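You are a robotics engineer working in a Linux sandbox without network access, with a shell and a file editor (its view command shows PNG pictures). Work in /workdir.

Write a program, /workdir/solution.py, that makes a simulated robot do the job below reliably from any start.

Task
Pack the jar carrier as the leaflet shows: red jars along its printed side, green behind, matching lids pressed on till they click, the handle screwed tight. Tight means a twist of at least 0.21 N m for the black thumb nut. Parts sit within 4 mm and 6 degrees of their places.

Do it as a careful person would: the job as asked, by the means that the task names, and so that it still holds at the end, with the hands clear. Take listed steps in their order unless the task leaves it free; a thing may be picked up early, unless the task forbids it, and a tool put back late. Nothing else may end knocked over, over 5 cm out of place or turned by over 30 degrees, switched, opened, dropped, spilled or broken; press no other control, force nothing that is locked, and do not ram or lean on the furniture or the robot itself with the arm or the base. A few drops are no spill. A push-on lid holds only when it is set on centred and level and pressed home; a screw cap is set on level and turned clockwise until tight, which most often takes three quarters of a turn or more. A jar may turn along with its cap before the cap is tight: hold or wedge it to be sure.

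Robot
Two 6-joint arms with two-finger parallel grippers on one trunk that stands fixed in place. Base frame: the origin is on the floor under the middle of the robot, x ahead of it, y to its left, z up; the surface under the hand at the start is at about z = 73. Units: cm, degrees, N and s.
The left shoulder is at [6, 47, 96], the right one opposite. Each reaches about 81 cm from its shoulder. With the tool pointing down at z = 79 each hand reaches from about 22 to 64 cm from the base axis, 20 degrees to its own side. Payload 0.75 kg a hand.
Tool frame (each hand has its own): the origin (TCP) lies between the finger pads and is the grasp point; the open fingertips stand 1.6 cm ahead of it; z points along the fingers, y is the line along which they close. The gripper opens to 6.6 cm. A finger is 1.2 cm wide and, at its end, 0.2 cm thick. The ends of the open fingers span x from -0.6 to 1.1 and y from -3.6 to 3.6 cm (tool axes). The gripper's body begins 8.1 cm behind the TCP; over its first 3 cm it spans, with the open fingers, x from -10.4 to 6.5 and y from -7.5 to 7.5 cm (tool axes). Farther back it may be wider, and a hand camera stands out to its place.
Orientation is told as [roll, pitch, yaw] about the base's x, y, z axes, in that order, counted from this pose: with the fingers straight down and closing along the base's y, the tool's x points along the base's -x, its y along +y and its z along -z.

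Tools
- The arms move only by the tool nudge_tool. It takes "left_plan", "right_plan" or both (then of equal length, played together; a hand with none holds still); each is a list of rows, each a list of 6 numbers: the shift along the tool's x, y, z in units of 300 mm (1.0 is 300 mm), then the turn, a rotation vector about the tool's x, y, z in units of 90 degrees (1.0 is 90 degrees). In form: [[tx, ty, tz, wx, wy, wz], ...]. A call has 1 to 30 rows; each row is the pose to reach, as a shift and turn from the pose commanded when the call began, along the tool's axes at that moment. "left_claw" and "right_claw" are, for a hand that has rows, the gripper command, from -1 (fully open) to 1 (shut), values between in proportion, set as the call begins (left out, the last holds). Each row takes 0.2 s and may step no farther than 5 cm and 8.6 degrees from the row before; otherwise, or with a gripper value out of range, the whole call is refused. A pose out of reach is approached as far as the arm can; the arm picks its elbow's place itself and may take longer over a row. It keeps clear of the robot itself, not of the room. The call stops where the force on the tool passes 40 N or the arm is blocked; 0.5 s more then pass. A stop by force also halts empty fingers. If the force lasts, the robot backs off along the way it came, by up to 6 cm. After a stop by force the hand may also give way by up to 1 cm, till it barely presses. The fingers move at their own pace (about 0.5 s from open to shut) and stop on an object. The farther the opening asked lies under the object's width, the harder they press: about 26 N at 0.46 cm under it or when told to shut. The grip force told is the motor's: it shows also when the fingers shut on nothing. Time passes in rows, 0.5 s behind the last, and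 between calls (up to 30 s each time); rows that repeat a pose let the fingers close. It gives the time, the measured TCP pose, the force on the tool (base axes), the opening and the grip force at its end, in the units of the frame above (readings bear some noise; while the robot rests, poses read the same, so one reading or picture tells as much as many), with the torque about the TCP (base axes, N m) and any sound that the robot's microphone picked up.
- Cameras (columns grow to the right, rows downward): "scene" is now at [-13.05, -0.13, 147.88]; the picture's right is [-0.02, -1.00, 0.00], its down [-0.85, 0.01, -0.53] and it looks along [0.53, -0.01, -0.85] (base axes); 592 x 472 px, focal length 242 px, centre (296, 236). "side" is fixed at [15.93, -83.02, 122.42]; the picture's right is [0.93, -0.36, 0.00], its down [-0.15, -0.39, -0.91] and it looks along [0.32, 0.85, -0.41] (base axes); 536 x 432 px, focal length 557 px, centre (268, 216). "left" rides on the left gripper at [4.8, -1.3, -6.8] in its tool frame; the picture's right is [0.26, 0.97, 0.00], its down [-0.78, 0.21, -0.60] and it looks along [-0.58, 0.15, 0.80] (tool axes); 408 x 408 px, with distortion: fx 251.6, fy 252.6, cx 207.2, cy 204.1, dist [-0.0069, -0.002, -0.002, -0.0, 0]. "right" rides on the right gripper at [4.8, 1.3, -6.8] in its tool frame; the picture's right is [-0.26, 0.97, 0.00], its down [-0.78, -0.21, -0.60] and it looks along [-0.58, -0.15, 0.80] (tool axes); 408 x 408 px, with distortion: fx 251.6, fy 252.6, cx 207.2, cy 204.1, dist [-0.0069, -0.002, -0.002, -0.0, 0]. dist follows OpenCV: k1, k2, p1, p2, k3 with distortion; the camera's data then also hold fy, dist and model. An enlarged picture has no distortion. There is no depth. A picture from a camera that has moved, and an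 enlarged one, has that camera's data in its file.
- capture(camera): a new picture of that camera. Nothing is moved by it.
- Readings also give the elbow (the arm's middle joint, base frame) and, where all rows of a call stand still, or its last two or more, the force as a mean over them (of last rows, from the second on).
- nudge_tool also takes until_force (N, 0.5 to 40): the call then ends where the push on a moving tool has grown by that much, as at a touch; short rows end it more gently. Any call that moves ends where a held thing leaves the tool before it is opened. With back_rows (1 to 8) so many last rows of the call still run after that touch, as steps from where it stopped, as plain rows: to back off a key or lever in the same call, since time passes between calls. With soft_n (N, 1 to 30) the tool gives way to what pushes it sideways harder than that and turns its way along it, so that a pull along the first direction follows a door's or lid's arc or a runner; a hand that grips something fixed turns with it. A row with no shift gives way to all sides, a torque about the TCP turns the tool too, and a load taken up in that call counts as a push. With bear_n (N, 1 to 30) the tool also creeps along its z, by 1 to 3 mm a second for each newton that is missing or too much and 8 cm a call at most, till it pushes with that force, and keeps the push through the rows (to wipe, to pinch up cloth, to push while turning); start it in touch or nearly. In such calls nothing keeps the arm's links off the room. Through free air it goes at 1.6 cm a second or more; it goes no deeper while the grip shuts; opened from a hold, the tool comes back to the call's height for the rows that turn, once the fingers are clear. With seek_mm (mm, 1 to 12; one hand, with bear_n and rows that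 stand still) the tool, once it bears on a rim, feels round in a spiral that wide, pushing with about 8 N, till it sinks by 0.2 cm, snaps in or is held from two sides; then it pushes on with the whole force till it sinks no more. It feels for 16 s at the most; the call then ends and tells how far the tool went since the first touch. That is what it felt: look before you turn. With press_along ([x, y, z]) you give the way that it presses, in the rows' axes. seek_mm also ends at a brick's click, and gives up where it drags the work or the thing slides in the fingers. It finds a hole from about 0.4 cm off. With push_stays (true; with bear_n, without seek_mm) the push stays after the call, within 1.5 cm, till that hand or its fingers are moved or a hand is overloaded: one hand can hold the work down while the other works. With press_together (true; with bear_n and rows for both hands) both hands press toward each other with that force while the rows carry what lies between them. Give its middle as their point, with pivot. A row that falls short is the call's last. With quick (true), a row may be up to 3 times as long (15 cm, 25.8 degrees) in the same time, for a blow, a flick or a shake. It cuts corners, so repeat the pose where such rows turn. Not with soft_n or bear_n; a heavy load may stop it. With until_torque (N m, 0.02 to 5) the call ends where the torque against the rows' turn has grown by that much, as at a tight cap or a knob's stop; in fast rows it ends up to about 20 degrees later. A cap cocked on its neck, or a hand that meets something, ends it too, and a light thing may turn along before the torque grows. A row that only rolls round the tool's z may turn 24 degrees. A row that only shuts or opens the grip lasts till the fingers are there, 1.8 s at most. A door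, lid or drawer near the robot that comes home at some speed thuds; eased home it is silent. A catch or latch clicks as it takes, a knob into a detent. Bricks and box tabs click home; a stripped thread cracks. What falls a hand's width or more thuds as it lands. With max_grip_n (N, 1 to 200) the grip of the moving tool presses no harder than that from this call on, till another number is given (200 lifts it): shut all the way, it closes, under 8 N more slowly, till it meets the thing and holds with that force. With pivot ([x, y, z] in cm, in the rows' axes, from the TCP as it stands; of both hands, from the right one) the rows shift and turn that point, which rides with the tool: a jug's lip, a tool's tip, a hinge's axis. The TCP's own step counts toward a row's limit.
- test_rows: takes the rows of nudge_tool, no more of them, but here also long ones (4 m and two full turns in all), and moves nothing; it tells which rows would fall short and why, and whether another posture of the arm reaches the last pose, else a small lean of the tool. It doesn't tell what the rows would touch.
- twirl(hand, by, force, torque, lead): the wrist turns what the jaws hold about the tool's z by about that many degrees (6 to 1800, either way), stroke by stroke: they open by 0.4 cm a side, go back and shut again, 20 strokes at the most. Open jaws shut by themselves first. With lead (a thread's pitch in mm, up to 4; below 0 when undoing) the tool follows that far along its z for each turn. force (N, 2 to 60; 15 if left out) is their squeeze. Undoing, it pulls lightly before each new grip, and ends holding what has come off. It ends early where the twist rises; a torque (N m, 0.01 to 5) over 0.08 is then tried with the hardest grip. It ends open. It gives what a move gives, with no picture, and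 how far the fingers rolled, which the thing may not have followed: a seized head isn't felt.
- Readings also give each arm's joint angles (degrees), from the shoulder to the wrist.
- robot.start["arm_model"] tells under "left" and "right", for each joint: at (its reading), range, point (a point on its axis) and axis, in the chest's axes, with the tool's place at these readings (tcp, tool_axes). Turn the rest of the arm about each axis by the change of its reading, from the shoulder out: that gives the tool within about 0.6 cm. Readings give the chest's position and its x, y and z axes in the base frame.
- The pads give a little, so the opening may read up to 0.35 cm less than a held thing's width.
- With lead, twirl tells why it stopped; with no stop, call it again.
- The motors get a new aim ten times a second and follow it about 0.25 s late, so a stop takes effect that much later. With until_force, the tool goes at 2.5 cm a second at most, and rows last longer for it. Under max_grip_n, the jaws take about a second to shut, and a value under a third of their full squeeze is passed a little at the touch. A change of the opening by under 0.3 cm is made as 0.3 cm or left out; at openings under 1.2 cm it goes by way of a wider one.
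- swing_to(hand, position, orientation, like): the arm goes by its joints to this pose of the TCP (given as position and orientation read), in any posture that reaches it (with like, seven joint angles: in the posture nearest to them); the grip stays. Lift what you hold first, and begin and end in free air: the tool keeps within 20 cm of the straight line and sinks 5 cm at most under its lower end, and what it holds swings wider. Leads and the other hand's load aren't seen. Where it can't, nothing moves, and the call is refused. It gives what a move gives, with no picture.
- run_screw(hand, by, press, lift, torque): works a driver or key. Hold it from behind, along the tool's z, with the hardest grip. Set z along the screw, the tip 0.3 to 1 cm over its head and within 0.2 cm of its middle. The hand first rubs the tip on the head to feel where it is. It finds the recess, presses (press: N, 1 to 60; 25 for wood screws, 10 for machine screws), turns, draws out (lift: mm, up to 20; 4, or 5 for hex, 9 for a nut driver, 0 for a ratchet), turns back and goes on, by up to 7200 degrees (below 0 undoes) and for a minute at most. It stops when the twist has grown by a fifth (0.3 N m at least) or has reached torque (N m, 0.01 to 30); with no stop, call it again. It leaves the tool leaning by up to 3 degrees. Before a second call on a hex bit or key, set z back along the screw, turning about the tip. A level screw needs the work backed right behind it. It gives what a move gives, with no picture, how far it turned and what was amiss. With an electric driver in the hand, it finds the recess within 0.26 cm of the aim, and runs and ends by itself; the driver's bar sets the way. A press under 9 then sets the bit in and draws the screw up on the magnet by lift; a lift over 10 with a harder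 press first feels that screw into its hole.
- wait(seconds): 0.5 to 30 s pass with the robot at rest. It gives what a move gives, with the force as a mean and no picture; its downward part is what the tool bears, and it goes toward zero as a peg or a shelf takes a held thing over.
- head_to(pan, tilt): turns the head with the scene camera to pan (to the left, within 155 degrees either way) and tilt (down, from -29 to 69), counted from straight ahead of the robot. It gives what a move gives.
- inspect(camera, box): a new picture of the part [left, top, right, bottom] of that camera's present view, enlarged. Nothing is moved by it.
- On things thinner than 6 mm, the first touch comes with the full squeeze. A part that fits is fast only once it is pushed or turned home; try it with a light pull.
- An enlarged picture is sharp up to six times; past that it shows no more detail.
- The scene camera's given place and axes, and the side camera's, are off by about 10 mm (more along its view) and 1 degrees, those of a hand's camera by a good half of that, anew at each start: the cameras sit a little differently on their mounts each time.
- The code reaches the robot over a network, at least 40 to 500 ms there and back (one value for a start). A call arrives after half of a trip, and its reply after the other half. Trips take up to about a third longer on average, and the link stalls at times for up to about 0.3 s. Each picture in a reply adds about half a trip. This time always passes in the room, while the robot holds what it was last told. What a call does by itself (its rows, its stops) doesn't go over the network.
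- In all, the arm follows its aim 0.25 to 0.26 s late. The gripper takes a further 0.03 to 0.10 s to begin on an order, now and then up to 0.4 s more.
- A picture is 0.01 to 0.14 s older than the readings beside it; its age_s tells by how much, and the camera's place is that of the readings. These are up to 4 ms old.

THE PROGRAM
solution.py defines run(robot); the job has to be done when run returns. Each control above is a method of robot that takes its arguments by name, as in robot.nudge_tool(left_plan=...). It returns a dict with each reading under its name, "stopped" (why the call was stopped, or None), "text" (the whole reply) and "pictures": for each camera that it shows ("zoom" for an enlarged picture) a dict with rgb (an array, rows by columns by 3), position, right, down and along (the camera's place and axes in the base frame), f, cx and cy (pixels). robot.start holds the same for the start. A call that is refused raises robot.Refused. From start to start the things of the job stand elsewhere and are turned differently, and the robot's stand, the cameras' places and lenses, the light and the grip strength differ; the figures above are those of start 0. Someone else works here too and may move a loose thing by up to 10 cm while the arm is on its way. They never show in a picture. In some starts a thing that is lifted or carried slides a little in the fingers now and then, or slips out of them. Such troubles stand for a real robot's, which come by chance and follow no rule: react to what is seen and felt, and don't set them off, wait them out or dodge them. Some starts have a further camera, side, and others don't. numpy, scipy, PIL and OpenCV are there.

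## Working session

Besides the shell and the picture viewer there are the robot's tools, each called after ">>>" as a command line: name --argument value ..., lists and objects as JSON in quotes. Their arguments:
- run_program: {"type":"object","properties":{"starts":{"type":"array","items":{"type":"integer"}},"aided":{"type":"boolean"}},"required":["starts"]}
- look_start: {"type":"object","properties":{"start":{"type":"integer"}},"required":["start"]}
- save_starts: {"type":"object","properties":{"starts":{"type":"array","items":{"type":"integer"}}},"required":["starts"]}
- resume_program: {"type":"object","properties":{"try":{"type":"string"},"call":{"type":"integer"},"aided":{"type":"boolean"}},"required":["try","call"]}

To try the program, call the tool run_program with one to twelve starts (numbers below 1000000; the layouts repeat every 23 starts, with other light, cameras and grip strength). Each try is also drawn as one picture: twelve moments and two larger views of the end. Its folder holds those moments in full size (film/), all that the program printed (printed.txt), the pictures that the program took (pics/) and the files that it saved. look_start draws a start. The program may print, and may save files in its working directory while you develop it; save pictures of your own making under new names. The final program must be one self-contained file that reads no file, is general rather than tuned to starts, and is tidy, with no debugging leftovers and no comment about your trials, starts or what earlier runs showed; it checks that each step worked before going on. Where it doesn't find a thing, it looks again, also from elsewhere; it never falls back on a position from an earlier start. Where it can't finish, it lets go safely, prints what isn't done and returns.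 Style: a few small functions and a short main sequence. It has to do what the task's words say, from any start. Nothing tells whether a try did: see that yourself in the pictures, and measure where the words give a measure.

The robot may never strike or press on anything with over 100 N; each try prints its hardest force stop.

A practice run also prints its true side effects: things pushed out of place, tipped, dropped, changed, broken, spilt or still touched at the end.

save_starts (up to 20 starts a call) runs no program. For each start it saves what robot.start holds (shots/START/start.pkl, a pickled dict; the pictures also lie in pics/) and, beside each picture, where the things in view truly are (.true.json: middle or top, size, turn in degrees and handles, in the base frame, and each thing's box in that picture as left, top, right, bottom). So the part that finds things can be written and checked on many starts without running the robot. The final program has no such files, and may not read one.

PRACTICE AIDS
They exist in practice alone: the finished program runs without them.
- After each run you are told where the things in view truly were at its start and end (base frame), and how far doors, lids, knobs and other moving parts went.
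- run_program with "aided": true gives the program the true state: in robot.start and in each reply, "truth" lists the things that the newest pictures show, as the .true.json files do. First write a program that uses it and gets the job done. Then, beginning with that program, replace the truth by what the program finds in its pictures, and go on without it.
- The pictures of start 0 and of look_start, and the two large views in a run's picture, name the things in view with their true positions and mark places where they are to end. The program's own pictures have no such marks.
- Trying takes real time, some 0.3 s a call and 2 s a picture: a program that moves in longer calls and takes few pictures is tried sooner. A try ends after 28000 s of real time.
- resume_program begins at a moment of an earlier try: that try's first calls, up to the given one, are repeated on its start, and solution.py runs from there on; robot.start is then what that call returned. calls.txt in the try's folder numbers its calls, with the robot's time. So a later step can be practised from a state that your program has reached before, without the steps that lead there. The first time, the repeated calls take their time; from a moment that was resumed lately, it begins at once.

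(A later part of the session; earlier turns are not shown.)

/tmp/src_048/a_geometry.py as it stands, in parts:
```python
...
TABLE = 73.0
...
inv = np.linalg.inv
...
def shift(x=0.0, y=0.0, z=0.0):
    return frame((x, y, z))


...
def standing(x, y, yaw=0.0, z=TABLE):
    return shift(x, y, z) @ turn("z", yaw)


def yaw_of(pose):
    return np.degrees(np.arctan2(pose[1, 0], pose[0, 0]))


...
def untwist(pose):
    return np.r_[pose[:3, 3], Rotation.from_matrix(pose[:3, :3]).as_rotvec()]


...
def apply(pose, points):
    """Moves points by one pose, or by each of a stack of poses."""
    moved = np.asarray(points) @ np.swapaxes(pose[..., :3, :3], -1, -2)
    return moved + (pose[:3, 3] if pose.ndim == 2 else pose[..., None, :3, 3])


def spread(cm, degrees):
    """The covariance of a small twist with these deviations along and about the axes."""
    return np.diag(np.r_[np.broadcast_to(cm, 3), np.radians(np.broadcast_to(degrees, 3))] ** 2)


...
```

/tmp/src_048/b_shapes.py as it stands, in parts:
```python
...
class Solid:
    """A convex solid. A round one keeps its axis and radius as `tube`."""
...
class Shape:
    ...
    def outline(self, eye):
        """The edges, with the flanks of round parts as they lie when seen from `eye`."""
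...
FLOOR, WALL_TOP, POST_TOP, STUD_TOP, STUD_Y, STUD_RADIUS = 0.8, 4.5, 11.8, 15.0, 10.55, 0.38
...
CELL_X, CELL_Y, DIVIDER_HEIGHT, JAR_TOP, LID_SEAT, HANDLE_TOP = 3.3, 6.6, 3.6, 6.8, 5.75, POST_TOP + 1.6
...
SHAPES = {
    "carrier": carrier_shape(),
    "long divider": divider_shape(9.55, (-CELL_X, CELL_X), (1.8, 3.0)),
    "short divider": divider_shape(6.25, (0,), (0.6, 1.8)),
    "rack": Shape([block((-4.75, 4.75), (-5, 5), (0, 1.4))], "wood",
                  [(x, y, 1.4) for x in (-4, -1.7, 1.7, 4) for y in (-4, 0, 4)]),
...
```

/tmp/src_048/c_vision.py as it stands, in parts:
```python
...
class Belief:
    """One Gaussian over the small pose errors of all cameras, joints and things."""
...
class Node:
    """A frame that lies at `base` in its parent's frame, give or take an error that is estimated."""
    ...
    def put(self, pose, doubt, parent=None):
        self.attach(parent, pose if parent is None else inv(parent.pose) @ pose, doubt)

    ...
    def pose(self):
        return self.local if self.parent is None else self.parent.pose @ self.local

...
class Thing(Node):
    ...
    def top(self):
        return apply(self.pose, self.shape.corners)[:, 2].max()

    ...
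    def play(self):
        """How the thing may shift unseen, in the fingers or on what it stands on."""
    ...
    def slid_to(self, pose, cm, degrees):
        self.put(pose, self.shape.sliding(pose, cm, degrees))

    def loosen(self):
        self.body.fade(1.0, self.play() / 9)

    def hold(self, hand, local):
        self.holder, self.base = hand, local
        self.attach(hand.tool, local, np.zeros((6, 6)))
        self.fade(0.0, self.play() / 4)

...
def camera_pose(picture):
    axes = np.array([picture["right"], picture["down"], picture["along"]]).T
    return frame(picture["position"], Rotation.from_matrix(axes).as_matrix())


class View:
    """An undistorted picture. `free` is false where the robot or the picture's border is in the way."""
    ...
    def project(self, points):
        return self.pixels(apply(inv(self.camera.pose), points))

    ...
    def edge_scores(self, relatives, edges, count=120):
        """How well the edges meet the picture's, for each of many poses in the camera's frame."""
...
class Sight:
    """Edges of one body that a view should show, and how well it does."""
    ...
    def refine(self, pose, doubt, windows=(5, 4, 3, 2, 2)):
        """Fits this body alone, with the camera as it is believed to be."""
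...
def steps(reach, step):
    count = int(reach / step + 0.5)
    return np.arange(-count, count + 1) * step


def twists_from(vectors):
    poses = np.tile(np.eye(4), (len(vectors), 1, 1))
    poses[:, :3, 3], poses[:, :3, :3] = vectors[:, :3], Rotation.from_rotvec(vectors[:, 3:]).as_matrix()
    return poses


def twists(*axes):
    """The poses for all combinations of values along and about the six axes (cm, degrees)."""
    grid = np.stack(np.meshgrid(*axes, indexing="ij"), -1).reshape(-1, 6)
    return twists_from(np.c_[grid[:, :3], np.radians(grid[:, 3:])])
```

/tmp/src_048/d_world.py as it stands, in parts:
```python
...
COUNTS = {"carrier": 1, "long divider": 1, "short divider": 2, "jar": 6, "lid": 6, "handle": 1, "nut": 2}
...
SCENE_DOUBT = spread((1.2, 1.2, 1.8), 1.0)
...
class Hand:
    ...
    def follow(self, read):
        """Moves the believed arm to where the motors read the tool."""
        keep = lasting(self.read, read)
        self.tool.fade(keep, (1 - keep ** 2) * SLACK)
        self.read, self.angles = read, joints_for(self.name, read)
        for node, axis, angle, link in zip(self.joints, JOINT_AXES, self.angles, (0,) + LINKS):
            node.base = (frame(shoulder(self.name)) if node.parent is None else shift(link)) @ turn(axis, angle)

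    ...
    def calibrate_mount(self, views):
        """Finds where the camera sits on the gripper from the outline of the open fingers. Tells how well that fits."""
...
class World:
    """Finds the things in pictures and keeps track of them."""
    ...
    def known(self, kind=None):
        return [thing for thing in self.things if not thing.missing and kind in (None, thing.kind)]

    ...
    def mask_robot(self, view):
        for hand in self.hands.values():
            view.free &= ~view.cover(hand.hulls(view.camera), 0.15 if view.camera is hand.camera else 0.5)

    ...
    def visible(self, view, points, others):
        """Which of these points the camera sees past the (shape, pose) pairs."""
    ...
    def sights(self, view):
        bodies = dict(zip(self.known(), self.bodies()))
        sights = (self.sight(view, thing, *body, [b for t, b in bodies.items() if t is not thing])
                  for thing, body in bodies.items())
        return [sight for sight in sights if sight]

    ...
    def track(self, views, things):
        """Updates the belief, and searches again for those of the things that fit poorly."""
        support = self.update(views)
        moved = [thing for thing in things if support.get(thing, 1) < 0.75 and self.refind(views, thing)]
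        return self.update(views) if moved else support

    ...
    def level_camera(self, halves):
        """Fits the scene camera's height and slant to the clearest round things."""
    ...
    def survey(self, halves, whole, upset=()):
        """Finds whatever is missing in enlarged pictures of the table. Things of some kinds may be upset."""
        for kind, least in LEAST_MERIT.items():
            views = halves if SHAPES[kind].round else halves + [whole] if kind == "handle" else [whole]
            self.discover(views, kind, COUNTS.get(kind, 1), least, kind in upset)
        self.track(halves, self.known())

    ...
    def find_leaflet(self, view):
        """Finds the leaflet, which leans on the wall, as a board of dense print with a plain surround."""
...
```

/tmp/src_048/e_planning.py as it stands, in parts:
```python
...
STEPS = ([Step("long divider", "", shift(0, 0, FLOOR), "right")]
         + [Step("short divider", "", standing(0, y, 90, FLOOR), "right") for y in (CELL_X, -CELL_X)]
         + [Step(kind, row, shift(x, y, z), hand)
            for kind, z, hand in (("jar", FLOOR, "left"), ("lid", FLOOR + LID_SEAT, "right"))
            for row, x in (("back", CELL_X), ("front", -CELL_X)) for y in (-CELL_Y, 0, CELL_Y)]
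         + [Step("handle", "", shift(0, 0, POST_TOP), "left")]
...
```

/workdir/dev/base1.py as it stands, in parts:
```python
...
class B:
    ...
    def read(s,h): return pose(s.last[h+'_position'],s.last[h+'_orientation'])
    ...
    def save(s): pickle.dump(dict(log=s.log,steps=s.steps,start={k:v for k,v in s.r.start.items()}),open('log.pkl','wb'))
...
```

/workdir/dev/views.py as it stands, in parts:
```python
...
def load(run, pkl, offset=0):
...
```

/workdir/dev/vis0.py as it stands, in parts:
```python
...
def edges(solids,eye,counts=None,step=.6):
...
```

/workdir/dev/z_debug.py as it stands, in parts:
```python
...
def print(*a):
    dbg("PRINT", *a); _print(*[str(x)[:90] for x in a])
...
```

```bash
cd /workdir; cat dev/build.sh; ls dev; nproc; sed -n 1,60p src/a_geometry.py; grep -n "nut" src/e_planning.py
```

```text
#!/bin/bash
# build.sh [final] | build.sh [RESUME-path step [stop [extra file]]]
cd /workdir
if [ "$1" = final ]; then cat src/[a-y]_*.py > solution.py; else
 { cat src/[a-y]_*.py; if [ -n "$1" ] && [ "$1" != - ]; then echo "RESUME=('/workdir/runs/$1/state$2.pkl',$2)"; else echo "RESUME=None"; fi; echo "STOP=${3:-99}"; cat dev/z_debug.py; [ -n "$4" ] && cat $4; } > solution.py; fi
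python3 -m py_compile solution.py && wc -l solution.py
base0.py
base1.py
build.sh
calib0.py
calib1.py
errs.py
finger.py
kin0.py
layouts.py
lib.py
measure.py
mont.py
par.sh
smoke.py
sub.py
t_detect.py
t_ground.py
t_hand.py
t_insp.py
t_leaf.py
t_mount.py
t_plan.py
t_plan0.py
t_pot.py
t_print.py
t_print2.py
t_room.py
t_route.py
t_sag.py
t_snap.py
t_survey.py
t_tip.py
t_tip2.py
t_upset.py
tools.py
views.py
vis0.py
x_after.py
x_body.py
x_edge.py
x_edge2.py
x_flip.py
x_inspect.py
x_nut.py
x_recover.py
x_retrace.py
x_sysid.py
x_tilt.py
x_tilt2.py
x_topple.py
z_debug.py
2
"""Packs the jar carrier as its leaflet shows. Lengths are in cm, angles in degrees."""
import contextlib
import functools
import itertools
from collections import namedtuple

import cv2
import numpy as np
from scipy.spatial import ConvexHull
from scipy.spatial.transform import Rotation

TABLE = 73.0
SIDE = {"left": 1, "right": -1}
OTHER = {"left": "right", "right": "left"}
inv = np.linalg.inv
norm = np.linalg.norm


class Trouble(Exception):
    """Something did not go as planned."""


# ---------------------------------------------------------------- frames

def frame(position=(0, 0, 0), rotation=np.eye(3)):
    pose = np.eye(4)
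    pose[:3, 3], pose[:3, :3] = position, rotation
    return pose


def shift(x=0.0, y=0.0, z=0.0):
    return frame((x, y, z))


def turn(axis, angle):
    i, j = {"x": (1, 2), "y": (2, 0), "z": (0, 1)}[axis]
    c, s = np.cos(np.radians(angle)), np.sin(np.radians(angle))
    pose = np.eye(4)
    pose[[i, i, j, j], [i, j, i, j]] = c, -s, s, c
    return pose


def standing(x, y, yaw=0.0, z=TABLE):
    return shift(x, y, z) @ turn("z", yaw)


def yaw_of(pose):
    return np.degrees(np.arctan2(pose[1, 0], pose[0, 0]))


def tilt_of(pose):
    return np.degrees(np.arccos(np.clip(pose[2, 2], -1, 1)))


def toppled(pose):
    return tilt_of(pose) > 50


def lying(pose):
    return 50 < tilt_of(pose) < 130
7:WIDTHS = {"jar": 5.0, "lid": 5.2, "nut": 2.94, "handle": 2.2, "long divider": 0.5, "short divider": 0.5}
8:LIFTS = {"carrier": 3.0, "long divider": 12.0, "short divider": 5.5, "jar": 6.0, "lid": 3.0, "handle": 4.5, "nut": 3.0}
9:LEAN_GAINS = {"long divider": 4.7, "short divider": 6.0, "jar": 9.0, "lid": 8.0, "handle": 6.0, "nut": 0.0}
14:LOWS = {"jar": (4.0, 4.4), "lid": (0.25,), "nut": (0.55,)}
37:         + [Step("nut", "", shift(0, STUD_Y * side, HANDLE_TOP), hand) for hand, side in SIDE.items()])
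67:        spots = [(-PAD_X * (kind == "nut"), 0, low, 0, WIDTHS[kind], 2.0 * (low - LOWS[kind][0])) for low in LOWS[kind]]
254:        style = "upright" if thing.kind == "nut" and self.in_carrier(goal) else ""
323:        style, plans = "upright" * (thing.kind == "nut"), []
342:            goals = self.ends(things[0], goal, 0.8, "upright" * (things[0].kind == "nut"))
384:        prices = np.array([[{"nut": 1.0, "lid": 2.0, "jar": 2.5, "handle": 8.0}.get(thing.kind, NEVER)] for thing in loose])
```

```bash
cd /workdir; export OMP_NUM_THREADS=1 OPENBLAS_NUM_THREADS=1; cat dev/lib.py | head -60; cat dev/z_debug.py
```

```text
import sys,pickle,glob,time,os
for f in sorted(glob.glob('/workdir/src/[a-y]_*.py')): exec(compile(open(f).read(),f,'exec'))
np.set_printoptions(suppress=True,linewidth=200,precision=3)

# ================= debug hooks (dev only)
import os, pickle, time, traceback
np.set_printoptions(suppress=True, linewidth=200, precision=2)
DBG = dict(n=0, calls=0, truth=None, t=0.0, pics=True, packer=None)
_print = print
LOGF = open("log.txt", "w")
def dbg(*a):
    _print(f"{DBG['calls']:4d} {DBG['t']:6.1f}", *a, file=LOGF, flush=True)
class Spy:
    def __init__(s, robot): s.r = robot; s.start = robot.start; s.Refused = robot.Refused
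    def __getattr__(s, name):
        def call(**k):
            r = getattr(s.r, name)(**k); DBG["calls"] += 1
            if name in ("capture", "inspect"): DBG["pic"] = DBG.get("pic", -1) + 1; list(r["pictures"].values())[0]["n"] = DBG["pic"]
            if "truth" in r: DBG["truth"] = r["truth"]
            if "time" in r: DBG["t"] = r["time"]
            if name not in ("capture", "inspect"):
                extra = [l for l in r["text"].split("\n") if l.strip() and not l.startswith(("left_", "right_", "time", "chest", "head pan", "truth", "left joints", "right joints"))]
                if extra: dbg("   TEXT", name, " | ".join(extra)[:600])
            return r
        return call
def overlay(view, w, scale=2):
    im = cv2.resize(view.rgb, None, fx=scale, fy=scale, interpolation=cv2.INTER_CUBIC)
    for s in w.sights(view):
        for p in view.project(apply(s.node.pose, s.edges[:, :3])):
            cv2.circle(im, tuple(np.round(((p + .5) * scale - .5) * 16).astype(int).tolist()), 12, (255, 0, 255) if s.node.holder else (0, 255, 255), -1, cv2.LINE_AA, 4)
    return im
def fmt(pose):
    v = untwist(pose); return f"[{v[0]:.2f} {v[1]:.2f} {v[2]:.2f} | {np.degrees(v[3]):.1f} {np.degrees(v[4]):.1f} {np.degrees(v[5]):.1f}]"
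def wrap(cls, name, after=None, before=None):
    if not hasattr(cls, name): return
    old = getattr(cls, name)
    def new(self, *a, **k):
        st = before(self, *a, **k) if before else None
        r = old(self, *a, **k)
        if after: after(self, r, st, *a, **k)
        return r
    setattr(cls, name, new)
wrap(View, "__init__", lambda v, r, st, picture, camera: setattr(v, "n", picture.get("n")))
def _track_b(w, views, things): return [(t, t.pose, inv(views[0].camera.pose) @ t.pose) for t in things], views[0].camera.pose
def _track_a(w, r, st, views, things):
    DBG["n"] += 1; v = views[0]; cam = "scene" if v.camera is w.scene else [h.name for h in w.hands.values() if h.camera is v.camera][0]
    s = "; ".join(f"{t} {r.get(t, -1):.2f} d{v.camera.pose[:3, :3] @ ((inv(v.camera.pose) @ t.pose)[:3, 3] - rel[:3, 3])}" + (f" tilt {tilt_of(t.pose):.1f}" if t.holder else "") for t, p, rel in st[0][:3])
    low = [f"{t}:{x:.2f}" for t, x in r.items() if x < 0.5]
    dbg(f"  look#{DBG['n']} {cam} mean {np.mean(list(r.values()) or [0]):.2f} n{len(r)}", s, "LOW" if low else "", *low)
    if DBG["pics"]:
        cv2.imwrite(f"o{DBG['n']:03d}_{cam}.jpg", overlay(v, w)[..., ::-1], [1, 85])
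        pickle.dump(dict(cam=v.camera.pose, f=v.f, centre=v.centre, things=[(t.kind, t.pose, bool(t.holder)) for t in w.known()], call=DBG["calls"], pic=v.n, tools={n: (h.tool.pose, h.width) for n, h in w.hands.items()}), open(f"o{DBG['n']:03d}_{cam}.pkl", "wb"))
wrap(World, "track", _track_a, _track_b)
def _move_a(arm, r, st, *legs, **k):
    tgt = legs[-1][-1]
    dbg(f" move {arm.name[0]} {[len(l) for l in legs]} to {tgt[:3, 3]} lean {180 - tilt_of(tgt):.0f} err {arm.pose[:3, 3] - tgt[:3, 3]} {np.degrees(norm(untwist(inv(tgt) @ arm.pose)[3:])):.1f} dq {arm.hand.angles - arm.hand.angles_for(tgt)} F {arm.reading('contact_force')} w {arm.hand.width}")
wrap(Arm, "move", _move_a)
MOVES = open("moves.pkl", "wb")
def _send_a(arm, r, st, commands, *a, **k):
    pickle.dump(dict(hand=arm.name, qc=joints_for(arm.name, arm.command), q=arm.hand.angles, q0=st, drag=arm.drag, load=arm.load.kind if arm.load else None, by=traceback.extract_stack()[-3].name, n=len(commands), call=DBG["calls"], F=arm.reading("contact_force"), T=arm.reading("wrist_torque"), qr=arm.reading("joint angles"), bias=arm.bias.copy(), stop=r, z=arm.pose[2, 3]), MOVES); MOVES.flush()
wrap(Arm, "send", _send_a, lambda arm, *a, **k: arm.hand.angles.copy())
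wrap(Arm, "press", lambda arm, r, st, tgt, force, *a: dbg(f" press {arm.name[0]} {force} err {arm.pose[:3, 3] - tgt[:3, 3]} {np.degrees(norm(untwist(inv(tgt) @ arm.pose)[3:])):.1f} dq {arm.hand.angles - arm.hand.angles_for(tgt)} F {arm.reading('contact_force')} T {arm.reading('wrist_torque')} w {arm.hand.width}"))
wrap(Arm, "grip", lambda arm, r, st, *a, **k: dbg(f" grip {arm.name[0]} {a} w {arm.hand.width} f {arm.reading('grasp_force')} F {arm.reading('contact_force')}"))
wrap(Packer, "pick", None, lambda p, arm, thing, plan: dbg(f"PICK {thing} {arm.name} at {thing.pose[:2, 3]} cost {plan.cost:.1f} lean {180 - tilt_of(plan.grasp.tool):.0f} tcp {plan.grasp.tool[:3, 3]}"))
for _n in ("pull", "put_on_table", "bring", "seat", "release", "set_aside", "clear_hands", "find_things", "put_back", "put_anywhere", "straighten", "drag", "lay_flat", "stand_up", "fit_lid", "fit_handle", "fit_nut", "tip_in", "centre"):
    wrap(Packer, _n, None, lambda p, *a, _n=_n, **k: dbg(_n.upper(), *[x[:3, 3] if isinstance(x, np.ndarray) else x for x in a if isinstance(x, (np.ndarray, Thing))]))
def _thr(p, r, st, arm, place):
    c = p.world.carrier; dbg("  THREADED", r, "ends", apply(inv(c.pose) @ arm.load.pose, [(0, y, 0) for y in (-STUD_Y, STUD_Y)]).ravel())
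wrap(Packer, "threaded", _thr)
wrap(Arm, "rub", lambda arm, r, st, tgt, *a: dbg(f" rub {a} err {arm.pose[:3, 3] - tgt[:3, 3]} F {arm.reading('contact_force')}"))
wrap(Arm, "roll", lambda arm, r, st, *a, **k: dbg(f" roll {np.round(a, 1)} {r} j6 {arm.hand.angles[5]:.1f} z {arm.pose[2, 3] - TABLE:.2f} F {arm.reading('contact_force')} T {arm.reading('wrist_torque')} w {arm.hand.width}"))
wrap(Packer, "over_nut", lambda p, r, st, arm, nut, *a: DBG.update(nut=nut))
wrap(Arm, "screw", lambda arm, r, st, *a: dbg(f" SCREW {a} twist {r} nut z {DBG['nut'].pose[2, 3] - TABLE:.2f}"))
wrap(Packer, "inspect", lambda p, r, st, *a: dbg("INSPECT", r, np.array([p.fault(s) for s in STEPS])))
def truth_report(p):
    T = DBG["truth"]
    if not T: return
    T = [t for t in T if "centre" in t]
    c = [t for t in T if t["name"] == "jar carrier"]
    if not c: return
    C = standing(*c[0]["centre"][:2], c[0]["yaw"] + 90); dbg("   TRUE carrier", c[0]["centre"], c[0]["yaw"] + 90, "believed", p.world.carrier.pose[:2, 3], round(yaw_of(p.world.carrier.pose), 1))
    for t in T:
        q = apply(inv(C), np.array(t["centre"]))
        if t is not c[0] and abs(q[0]) < 8 and abs(q[1]) < 12: dbg("   TRUE", t["name"], q, "yaw", t["yaw"] - c[0]["yaw"], "tilt", t["tilt"], t["foot_top_z"])
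def _pack_b(p, k):
    step = STEPS[k]; dbg(f"STEP {k} {step}")
    state = dict(world=p.world, overview=p.overview, arms={n: {k: v for k, v in vars(a).items() if k != "robot"} for n, a in p.arms.items()}, calls=DBG["calls"], other={k: v for k, v in vars(p).items() if k not in ("robot", "world", "planner", "arms", "overview")})
    class P(pickle.Pickler):
        def persistent_id(s, o):
            if isinstance(o, type) and o.__name__ in globals() and globals()[o.__name__] is o and o.__module__ == World.__module__: return ("cls", o.__name__)
            if isinstance(o, Shape): return ("shape", [k for k, v in SHAPES.items() if v is o][0])
    P(open(f"state{k}.pkl", "wb")).dump(state)
    if k >= STOP: raise SystemError("STOP")
wrap(Packer, "achieve", lambda p, r, st, k: (k in (2, 8, 14, 17) and truth_report(p), dbg("   FAULTS", np.array([p.fault(s) for s in STEPS[:k + 1]]))), _pack_b)
def print(*a):
    dbg("PRINT", *a); _print(*[str(x)[:90] for x in a])
wrap(World, "survey", lambda w, r, st, *a, **k: dbg("SURVEY lacking", w.lacking()))
def load_state(p, path):
    class U(pickle.Unpickler):
        def persistent_load(s, i): return globals()[i[1]] if i[0] == "cls" else SHAPES[i[1]]
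    st = U(open(path, "rb")).load(); p.world = st["world"]; p.overview = st["overview"]; p.planner = Planner(p.world); DBG["calls"] = st["calls"]; vars(p).update(st["other"])
    for n, a in p.arms.items(): vars(a).update(st["arms"][n])
_run = run
def run(robot):
    t0 = time.time()
    try:
        if RESUME:
            p = Packer.__new__(Packer); p.robot = Spy(robot); p.arms = {n: Arm.__new__(Arm) for n in SIDE}
            for a in p.arms.values(): a.robot = p.robot
            load_state(p, RESUME[0]); resumed(p, RESUME[1])
        else:
            globals()["STEPS_"] = STEPS; _run(Spy(robot))
    except Exception:
        dbg(' / '.join(l.strip() for l in traceback.format_exc().split(chr(10)) if 'in new' not in l and 'r = old' not in l and '~~' not in l and '^^' not in l)[-700:]); print(traceback.format_exc().strip().split(chr(10))[-1][-200:])
    print("calls", DBG["calls"], "sim", DBG["t"], "real", round(time.time() - t0))
def resumed(p, k):
    vars(p.world).setdefault("row_colours", {"front": "red", "back": "green"})
    for t in p.world.things: vars(t).setdefault("twist", 0.0)
    for a in p.arms.values(): vars(a).setdefault("adrift", False)
    if not p.world.known("pot"): p.clear_hands(); p.find_things(STEPS[k])
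    for stage in STAGES:
        for number in stage:
            if number >= k: p.achieve(number)
        if stage[-1] >= k:
            for number in p.inspect(sorted({*SHORTS, *stage})): p.achieve(number)
```

```bash
cd /workdir; export OMP_NUM_THREADS=1 OPENBLAS_NUM_THREADS=1; ls runs/048_start131/pics | head -20 | tr '\n' ' '; cat > /tmp/a131.py <<'E'
exec(open('/workdir/dev/lib.py').read())
import json
from PIL import Image
D='/workdir/runs/048_start131/pics/'
def pic(n):
    p=json.load(open(D+n+'.json')); p['rgb']=np.array(Image.open(D+n+'.png').convert('RGB')); return p
B=Belief()
def view(n):
    p=pic(n); return View(p,Node(B,None,camera_pose(p),np.zeros((6,6))))
def back(v,px,z):
    d=v.camera.pose[:3,:3]@np.r_[(np.array(px)-v.centre)/v.f,1]; o=v.camera.pose[:3,3]; return o+d*(z-o[2])/d[2]
v=view('617_left')
s=back(v,(199,155),88); print('stud top by read cam',s)
for n,px in (('616_zoom',(324,122)),('596_zoom',(315,126))):
    z=view(n); print(n,back(z,px,88), z.camera.pose[:3,3], z.f)
# carrier + handle + lids as one shape
def moved(s,pose): 
    t=Solid(apply(pose,s.corners), np.c_[apply(pose,s.edges[:,:3]), s.edges[:,3:]@pose[:3,:3].T]); return t
parts=[(SHAPES['carrier'],np.eye(4)),(SHAPES['handle'],shift(0,0,POST_TOP))]+[(SHAPES['lid'],shift(x,y,FLOOR+LID_SEAT)) for x in (-3.3,3.3) for y in (-6.6,0,6.6)]
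def edges_for(v,pose):
    E=[]
    for sh,pl in parts:
        e=sh.outline(apply(inv(pose@pl),v.camera.pose[:3,3])); pts=apply(pose@pl,e[:,:3])
        ok=World.visible(None,v,pts,[(a,pose@b) for a,b in parts])
        E.append(np.c_[apply(pl,e[ok,:3]),e[ok,3:]])
    return np.vstack(E)
def fit(v,guess,dark=True):
    if dark: v.free&=cv2.erode((v.rgb.max(2)>62).astype(np.uint8),np.ones((3,3)))>0
    e=edges_for(v,guess); rnd=np.random.default_rng(0); best=guess[None]
    for sc in (1,0.5,0.25,0.1):
        d=rnd.normal(size=(6000,6))*np.r_[0.8,0.8,0.8,np.radians([2,2,4])]*sc
        c=shift(0,STUD_Y,14); P=np.resize(best,(6000,4,4))@c@twists_from(d)@inv(c)
        best=P[np.argsort(-v.edge_scores(inv(v.camera.pose)@P,e,300))[:30]]
    s=Sight(v,None,edges_for(v,best[0])); p=s.refine(best[0],spread(1,3)); return p,s
def draw(v,items,name):
    im=cv2.resize(v.rgb,None,fx=2,fy=2,interpolation=cv2.INTER_CUBIC); im=(255*(im/255.)**0.6).astype(np.uint8)
    for pts,col in items:
        for p in v.project(pts): cv2.circle(im,tuple(np.round((p+.5)*2-.5).astype(int).tolist()),1,col,-1)
    return im
g=standing(s[0],s[1],3)@shift(0,-STUD_Y)
C,S=fit(v,g); print('carrier',untwist(C),S.support)
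im1=draw(v,[(apply(C,S.edges[:,:3]),(0,255,255))],'')
w=view('610_left'); 
nut=SHAPES['nut']; top=back(w,(202,182),90.4); g=standing(top[0],top[1],0,88.6)
P=g@twists(steps(1,.1),steps(1,.1),steps(2,.1),0,0,0)
e=nut.outline(apply(inv(g),w.camera.pose[:3,3])); e=e[World.visible(None,w,apply(g,e[:,:3]),[(nut,g)])]
sc=w.edge_scores(inv(w.camera.pose)@P,e); Sn=Sight(w,None,e); N=Sn.refine(P[sc.argmax()],spread(.3,1)); print('nut',untwist(N),Sn.support)
C2,S2=fit(w,w.camera.pose@inv(v.camera.pose)@C); print('carrier610',untwist(C2),S2.support)
print('nut in carrier (617 fit)',(inv(C)@N)[:3,3],' (610 fit)',(inv(C2)@N)[:3,3])
im2=draw(w,[(apply(C2,S2.edges[:,:3]),(0,255,255)),(apply(N,e[:,:3]),(255,0,255))],'')
Image.fromarray(np.hstack([im1,im2])).save('/tmp/m131.png')
E
python3 /tmp/a131.py
```

```text
000_left.json 000_left.png 000_right.json 000_right.png 000_scene.json 000_scene.png 000_side.json 000_side.png 005_scene.json 005_scene.png 006_zoom.json 006_zoom.png 007_zoom.json 007_zoom.png 008_zoom.json 008_zoom.png 009_left.json 009_left.png 011_right.json 011_right.png stud top by read cam [39.682  9.207 88.   ]
616_zoom [44.419  8.679 88.   ] [-11.82  -0.01 149.35] 1322.5
596_zoom [44.715  8.753 88.   ] [-11.81  -0.01 149.35] 1335.1
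carrier [42.262 -1.369 72.943 -0.009 -0.01   0.209] 0.7349469
nut [39.628  9.373 89.468  0.009  0.002 -0.   ] 0.5862069
carrier610 [42.219 -1.365 72.921 -0.01  -0.007  0.211] 0.7688336
nut in carrier (617 fit) [-0.203 10.887 16.638]  (610 fit) [-0.185 10.859 16.67 ]
```

View /tmp/m131.png

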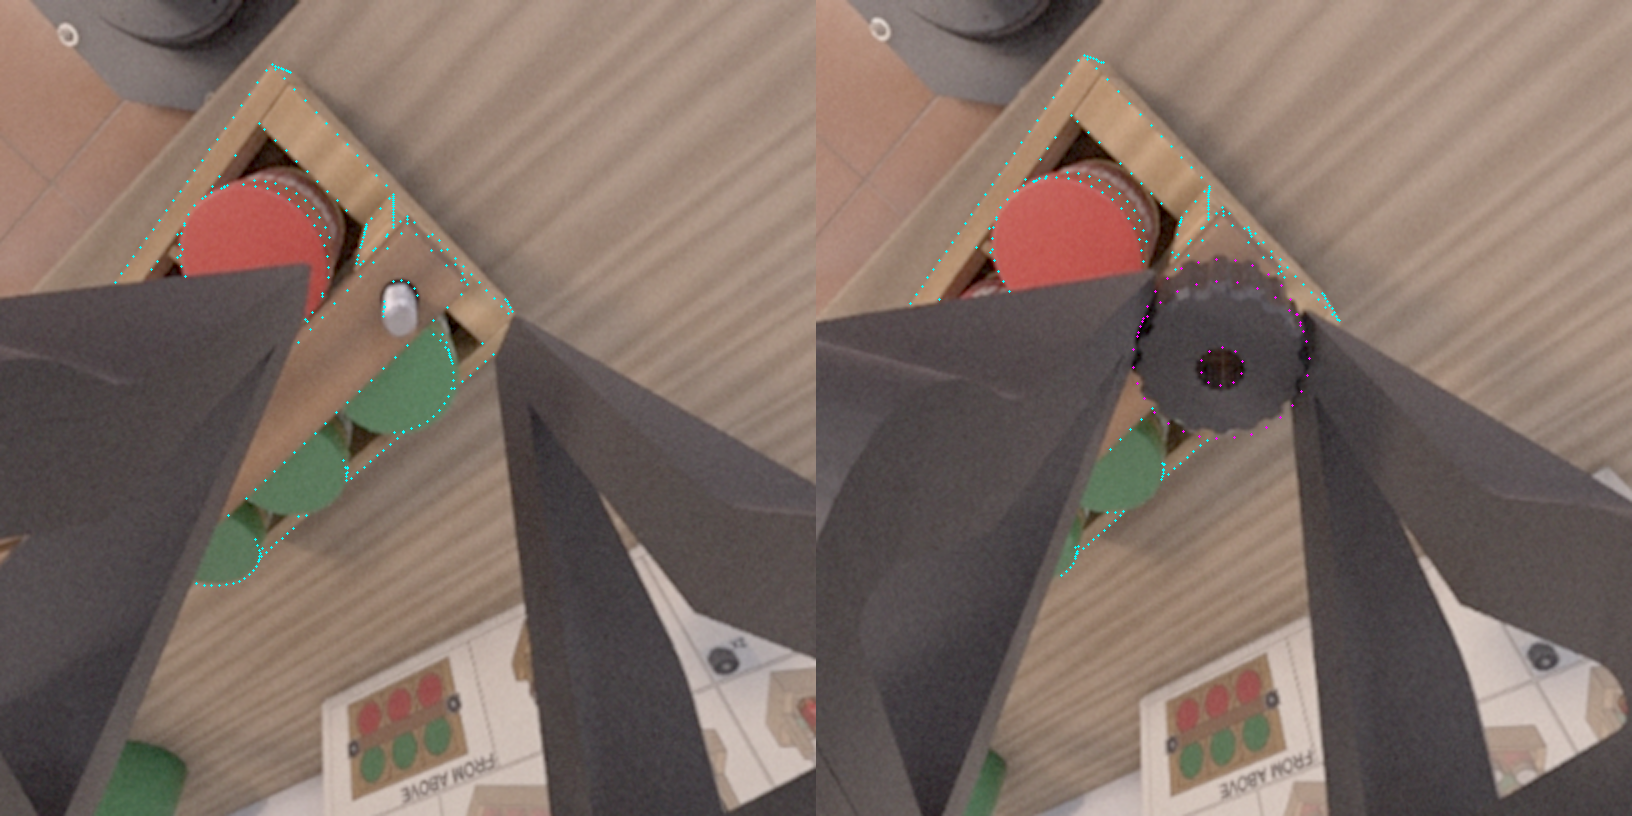

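>>> save_starts --starts '[131]'

```text
shots/131: start.pkl, pics/000_scene.true.json, pics/000_right.true.json, pics/000_left.true.json, pics/000_side.true.json
```

```bash
cd /workdir; export OMP_NUM_THREADS=1 OPENBLAS_NUM_THREADS=1; cat > /tmp/b131.py <<'E'
exec(open('/workdir/dev/lib.py').read())
import json
from PIL import Image
D='/workdir/runs/048_start131/pics/'
def pic(n):
    p=json.load(open(D+n+'.json')); p['rgb']=np.array(Image.open(D+n+'.png').convert('RGB')); return p
start=pickle.load(open('/workdir/shots/131/start.pkl','rb'))
w=World(start); H=w.hands['left']
w.scene.put(camera_pose(pic('005_scene')),SCENE_DOUBT)
halves=[View(pic(n),w.scene) for n in ('006_zoom','007_zoom')]; whole=View(pic('008_zoom'),w.scene)
for n,name in (('009_left','left'),('011_right','right')): w.hands[name].view(pic(n))
for v in halves+[whole]: w.mask_robot(v)
w.level_camera(halves); w.find_leaflet(whole); w.survey(halves,whole)
v=H.view(pic('009_left')); print('mount',H.calibrate_mount([v,View(start['pictures']['left'],H.camera)]), w.belief.mean[H.camera.slot]); w.mask_robot(v); w.track([v],[])
print([(t,t.pose[:2,3]) for t in w.known('nut')])
pickle_state=None
c=w.carrier
def back(v,px,z):
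    d=v.camera.pose[:3,:3]@np.r_[(np.array(px)-v.centre)/v.f,1]; o=v.camera.pose[:3,3]; return o+d*(z-o[2])/d[2]
z=View(pic('616_zoom'),w.scene); s=back(z,(324,124),88); print('stud',s)
c.slid_to(standing(s[0],s[1],4)@shift(0,-STUD_Y),0.5,3)
kinds={k:list(w.known(k)) for k in COUNTS}
for st in STEPS[:16]:
    t=kinds[st.kind].pop(); t.packed=True; t.put(c.pose@st.place,t.play(),c)
def sv(n,h,width):
    H.width=width; H.view(pic(h)); v=View(pic(n),w.scene); w.mask_robot(v); return v
def hv(n,width):
    H.width=width; v=H.view(pic(n)); w.mask_robot(v); return v
print(w.track([sv('584_zoom','585_left',3.2)],[c])); print(c.pose[:2,3],yaw_of(c.pose))
print(w.track([hv('585_left',3.2)],[c]))
nut=max(w.known('nut'),key=lambda t:t.pose[1,3])
def look(z,h,things,width):
    for t in things: t.loosen()
    sup={}
    def show(tag,sup): print(f'  {tag}: nut {sup.get(nut,-1):.2f} car {sup.get(c,-1):.2f} nut-in-tool',(inv(H.tool.pose)@nut.pose)[:3,3],'nut-in-carrier',(inv(c.pose)@nut.pose)[:3,3],'tool-in-carrier',(inv(c.pose)@H.tool.pose)[:3,3])
    if z: sup=w.track([sv(z,h,width)],things); show(z,sup)
    d=[t for t in things if sup.get(t,0)<0.8 and (t.shape.round or not t.holder)]
    v=hv(h,width); show(h,w.track([v],d))
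    im=cv2.resize(v.rgb,None,fx=1.5,fy=1.5); im=(255*(im/255.)**0.6).astype(np.uint8)
    for s in w.sights(v):
        for p in v.project(apply(s.node.pose,s.edges[:,:3])): cv2.circle(im,tuple(np.round((p+.5)*1.5-.5).astype(int).tolist()),1,(255,0,255) if s.node is nut else (0,255,255),-1)
    IM.append(im)
IM=[]
look('589_zoom','590_left',[nut],4.34); look(None,'592_left',[nut],4.34)
H.width=2.8; H.follow(shift(0,0,-(H.tool.pose[2,3]-TABLE-2.15))@H.read)
loc=inv(H.tool.pose)@nut.pose; loc[1,3]=0; print('hold',loc[:3,3]); nut.hold(H,loc)
for z,h in (('596_zoom','597_left'),('599_zoom','600_left'),('602_zoom','603_left'),('606_zoom','607_left'),('609_zoom','610_left')): look(z,h,[nut,c],2.8)
Image.fromarray(np.vstack([np.hstack(IM[1:4]),np.hstack(IM[4:7])])).save('/tmp/m131.png')
E
sleep 5; ls shots/131; time python3 /tmp/b131.py
```

```text
pics
start.pkl
mount 0.983621 [ 0.021  0.5    0.212 -0.002  0.009  0.001]
[(nut, array([38.427, -6.546])), (nut, array([34.573,  3.182]))]
stud [40.272  8.945 88.   ]
{red jar: np.float32(0.9076923), red jar: np.float32(0.8769231), green jar: np.float32(0.8548387), red jar: np.float32(0.8888889), red lid: np.float32(0.9594595), red lid: np.float32(0.96), green lid: np.float32(0.9594595), red lid: np.float32(0.45814645), carrier: np.float32(0.94425446), green jar: np.float32(0.84313726), green jar: np.float32(0.8125), green lid: np.float32(0.975), green lid: np.float32(0.90697676), handle: np.float32(0.9806921), rack: np.float32(0.90384614), short divider: np.float32(0.9444444), short divider: np.float32(0.85714287), nut: np.float32(0.48559052)}
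[42.355 -1.403] 8.123143635588008
{red lid: np.float32(0.627451), green lid: np.float32(0.95238096), pot: np.float32(0.90909094), green lid: np.float32(0.7692308), handle: np.float32(0.83035535)}
  589_zoom: nut -1.00 car -1.00 nut-in-tool [-22.424 -12.463   5.021] nut-in-carrier [-7.064  5.624 -0.037] tool-in-carrier [-4.101 31.083  5.107]
  590_left: nut -1.00 car -1.00 nut-in-tool [-21.646 -12.69    4.791] nut-in-carrier [-7.056  5.624 -0.045] tool-in-carrier [-3.615 30.447  4.906]
  592_left: nut -1.00 car -1.00 nut-in-tool [-21.489 -12.396   3.625] nut-in-carrier [-7.056  5.624 -0.044] tool-in-carrier [-3.691 30.193  3.649]
hold [-21.523   0.      2.124]
  596_zoom: nut -1.00 car 0.97 nut-in-tool [-21.523   0.      2.124] nut-in-carrier [  0.102 -10.96   17.581] tool-in-carrier [ 0.125 10.553 19.799]
  597_left: nut 0.66 car 0.77 nut-in-tool [-22.611   0.028   3.12 ] nut-in-carrier [  0.089 -11.799  16.68 ] tool-in-carrier [ 0.031 10.795 19.921]
  599_zoom: nut -1.00 car 0.98 nut-in-tool [-22.611   0.03    3.122] nut-in-carrier [10.685 -8.04  15.196] tool-in-carrier [-0.344 11.175 20.685]
  600_left: nut 0.42 car 0.74 nut-in-tool [-22.61    0.029   3.125] nut-in-carrier [10.635 -7.986 15.116] tool-in-carrier [-0.349 11.248 20.63 ]
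  602_zoom: nut -1.00 car 0.99 nut-in-tool [-22.61    0.03    3.127] nut-in-carrier [10.753 -8.073 13.604] tool-in-carrier [-0.424 11.093 18.965]
  603_left: nut 0.41 car 0.73 nut-in-tool [-22.609   0.03    3.129] nut-in-carrier [10.731 -8.075 13.587] tool-in-carrier [-0.44  11.092 18.956]
  606_zoom: nut -1.00 car 0.94 nut-in-tool [-22.609   0.031   3.13 ] nut-in-carrier [10.582 -8.189 13.21 ] tool-in-carrier [-0.502 11.008 18.647]
  607_left: nut 0.31 car 0.73 nut-in-tool [-22.609   0.03    3.131] nut-in-carrier [10.575 -8.195 13.231] tool-in-carrier [-0.501 11.01  18.659]
  609_zoom: nut -1.00 car 0.95 nut-in-tool [-22.609   0.03    3.132] nut-in-carrier [10.744 -8.208 13.375] tool-in-carrier [-0.33  11.013 18.747]
  610_left: nut 0.42 car 0.74 nut-in-tool [-22.609   0.03    3.131] nut-in-carrier [10.75  -8.218 13.37 ] tool-in-carrier [-0.32  11.007 18.74 ]
real	0m35.148s
user	0m34.355s
sys	0m0.426s
```

```bash
cd /workdir; export OMP_NUM_THREADS=1 OPENBLAS_NUM_THREADS=1; python3 - <<'E'
s=open('/tmp/b131.py').read()
s=s.replace("def look(z","q=back(hv('590_left',4.34),(197,148),74.8); nut.slid_to(standing(q[0],q[1]),0.5,0)\ndef look(z")
s=s.replace("print(w.track([sv('584_zoom','585_left',3.2)],[c]))","(w.track([sv('584_zoom','585_left',3.2)],[c]))").replace("print(w.track([hv('585_left',3.2)],[c]))","(w.track([hv('585_left',3.2)],[c]))")
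s=s.replace("IM=[]\n","IM=[]\n_r=World.refind\ndef rf(self,views,thing):\n    b=thing.local; r=_r(self,views,thing)\n    if r: print('    REFOUND',thing,(thing.local-b)[:3,3])\n    return r\nWorld.refind=rf\n")
open('/tmp/b131.py','w').write(s)
E
python3 /tmp/b131.py
```

```text
mount 0.983621 [ 0.021  0.5    0.212 -0.002  0.009  0.001]
[(nut, array([38.427, -6.546])), (nut, array([34.573,  3.182]))]
stud [40.272  8.945 88.   ]
[42.355 -1.403] 8.123143635588008
  589_zoom: nut 1.00 car -1.00 nut-in-tool [-0.471 -0.221  5.11 ] nut-in-carrier [-4.162 30.592 -0.004] tool-in-carrier [-4.1   31.082  5.108]
  590_left: nut 0.67 car -1.00 nut-in-tool [-0.454 -0.174  5.064] nut-in-carrier [-4.131 30.61  -0.029] tool-in-carrier [-4.1   31.062  5.038]
  592_left: nut 0.69 car -1.00 nut-in-tool [-0.182 -0.011  3.781] nut-in-carrier [-4.114 30.635 -0.025] tool-in-carrier [-4.169 30.804  3.756]
hold [-0.182  0.     2.152]
  596_zoom: nut -1.00 car 0.98 nut-in-tool [-0.182  0.     2.152] nut-in-carrier [ 0.051 10.573 17.662] tool-in-carrier [ 0.055 10.75  19.814]
  597_left: nut 0.53 car 0.77 nut-in-tool [-0.319  0.015  2.351] nut-in-carrier [ 0.045 10.496 17.545] tool-in-carrier [ 0.033 10.807 19.897]
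  599_zoom: nut -1.00 car 0.98 nut-in-tool [-0.319  0.015  2.351] nut-in-carrier [-0.329 11.107 18.29 ] tool-in-carrier [-0.377 11.161 20.662]
    REFOUND nut [-0.08  -0.004  0.157]
  600_left: nut 0.71 car 0.81 nut-in-tool [-0.371  0.01   2.459] nut-in-carrier [-0.235 11.203 18.119] tool-in-carrier [-0.273 11.307 20.604]
  602_zoom: nut -1.00 car 0.99 nut-in-tool [-0.371  0.01   2.46 ] nut-in-carrier [-0.291 11.04  16.453] tool-in-carrier [-0.36  11.146 18.937]
  603_left: nut 0.49 car 0.80 nut-in-tool [-0.371  0.01   2.459] nut-in-carrier [-0.316 11.044 16.446] tool-in-carrier [-0.386 11.15  18.93 ]
  606_zoom: nut -1.00 car 0.94 nut-in-tool [-0.371  0.01   2.46 ] nut-in-carrier [-0.395 10.959 16.136] tool-in-carrier [-0.45  11.066 18.62 ]
  607_left: nut 0.41 car 0.80 nut-in-tool [-0.371  0.01   2.459] nut-in-carrier [-0.404 10.954 16.144] tool-in-carrier [-0.46  11.062 18.628]
  609_zoom: nut -1.00 car 0.95 nut-in-tool [-0.371  0.01   2.459] nut-in-carrier [-0.233 10.95  16.232] tool-in-carrier [-0.29  11.065 18.716]
  610_left: nut 0.49 car 0.81 nut-in-tool [-0.371  0.01   2.459] nut-in-carrier [-0.222 10.944 16.225] tool-in-carrier [-0.279 11.059 18.709]
```

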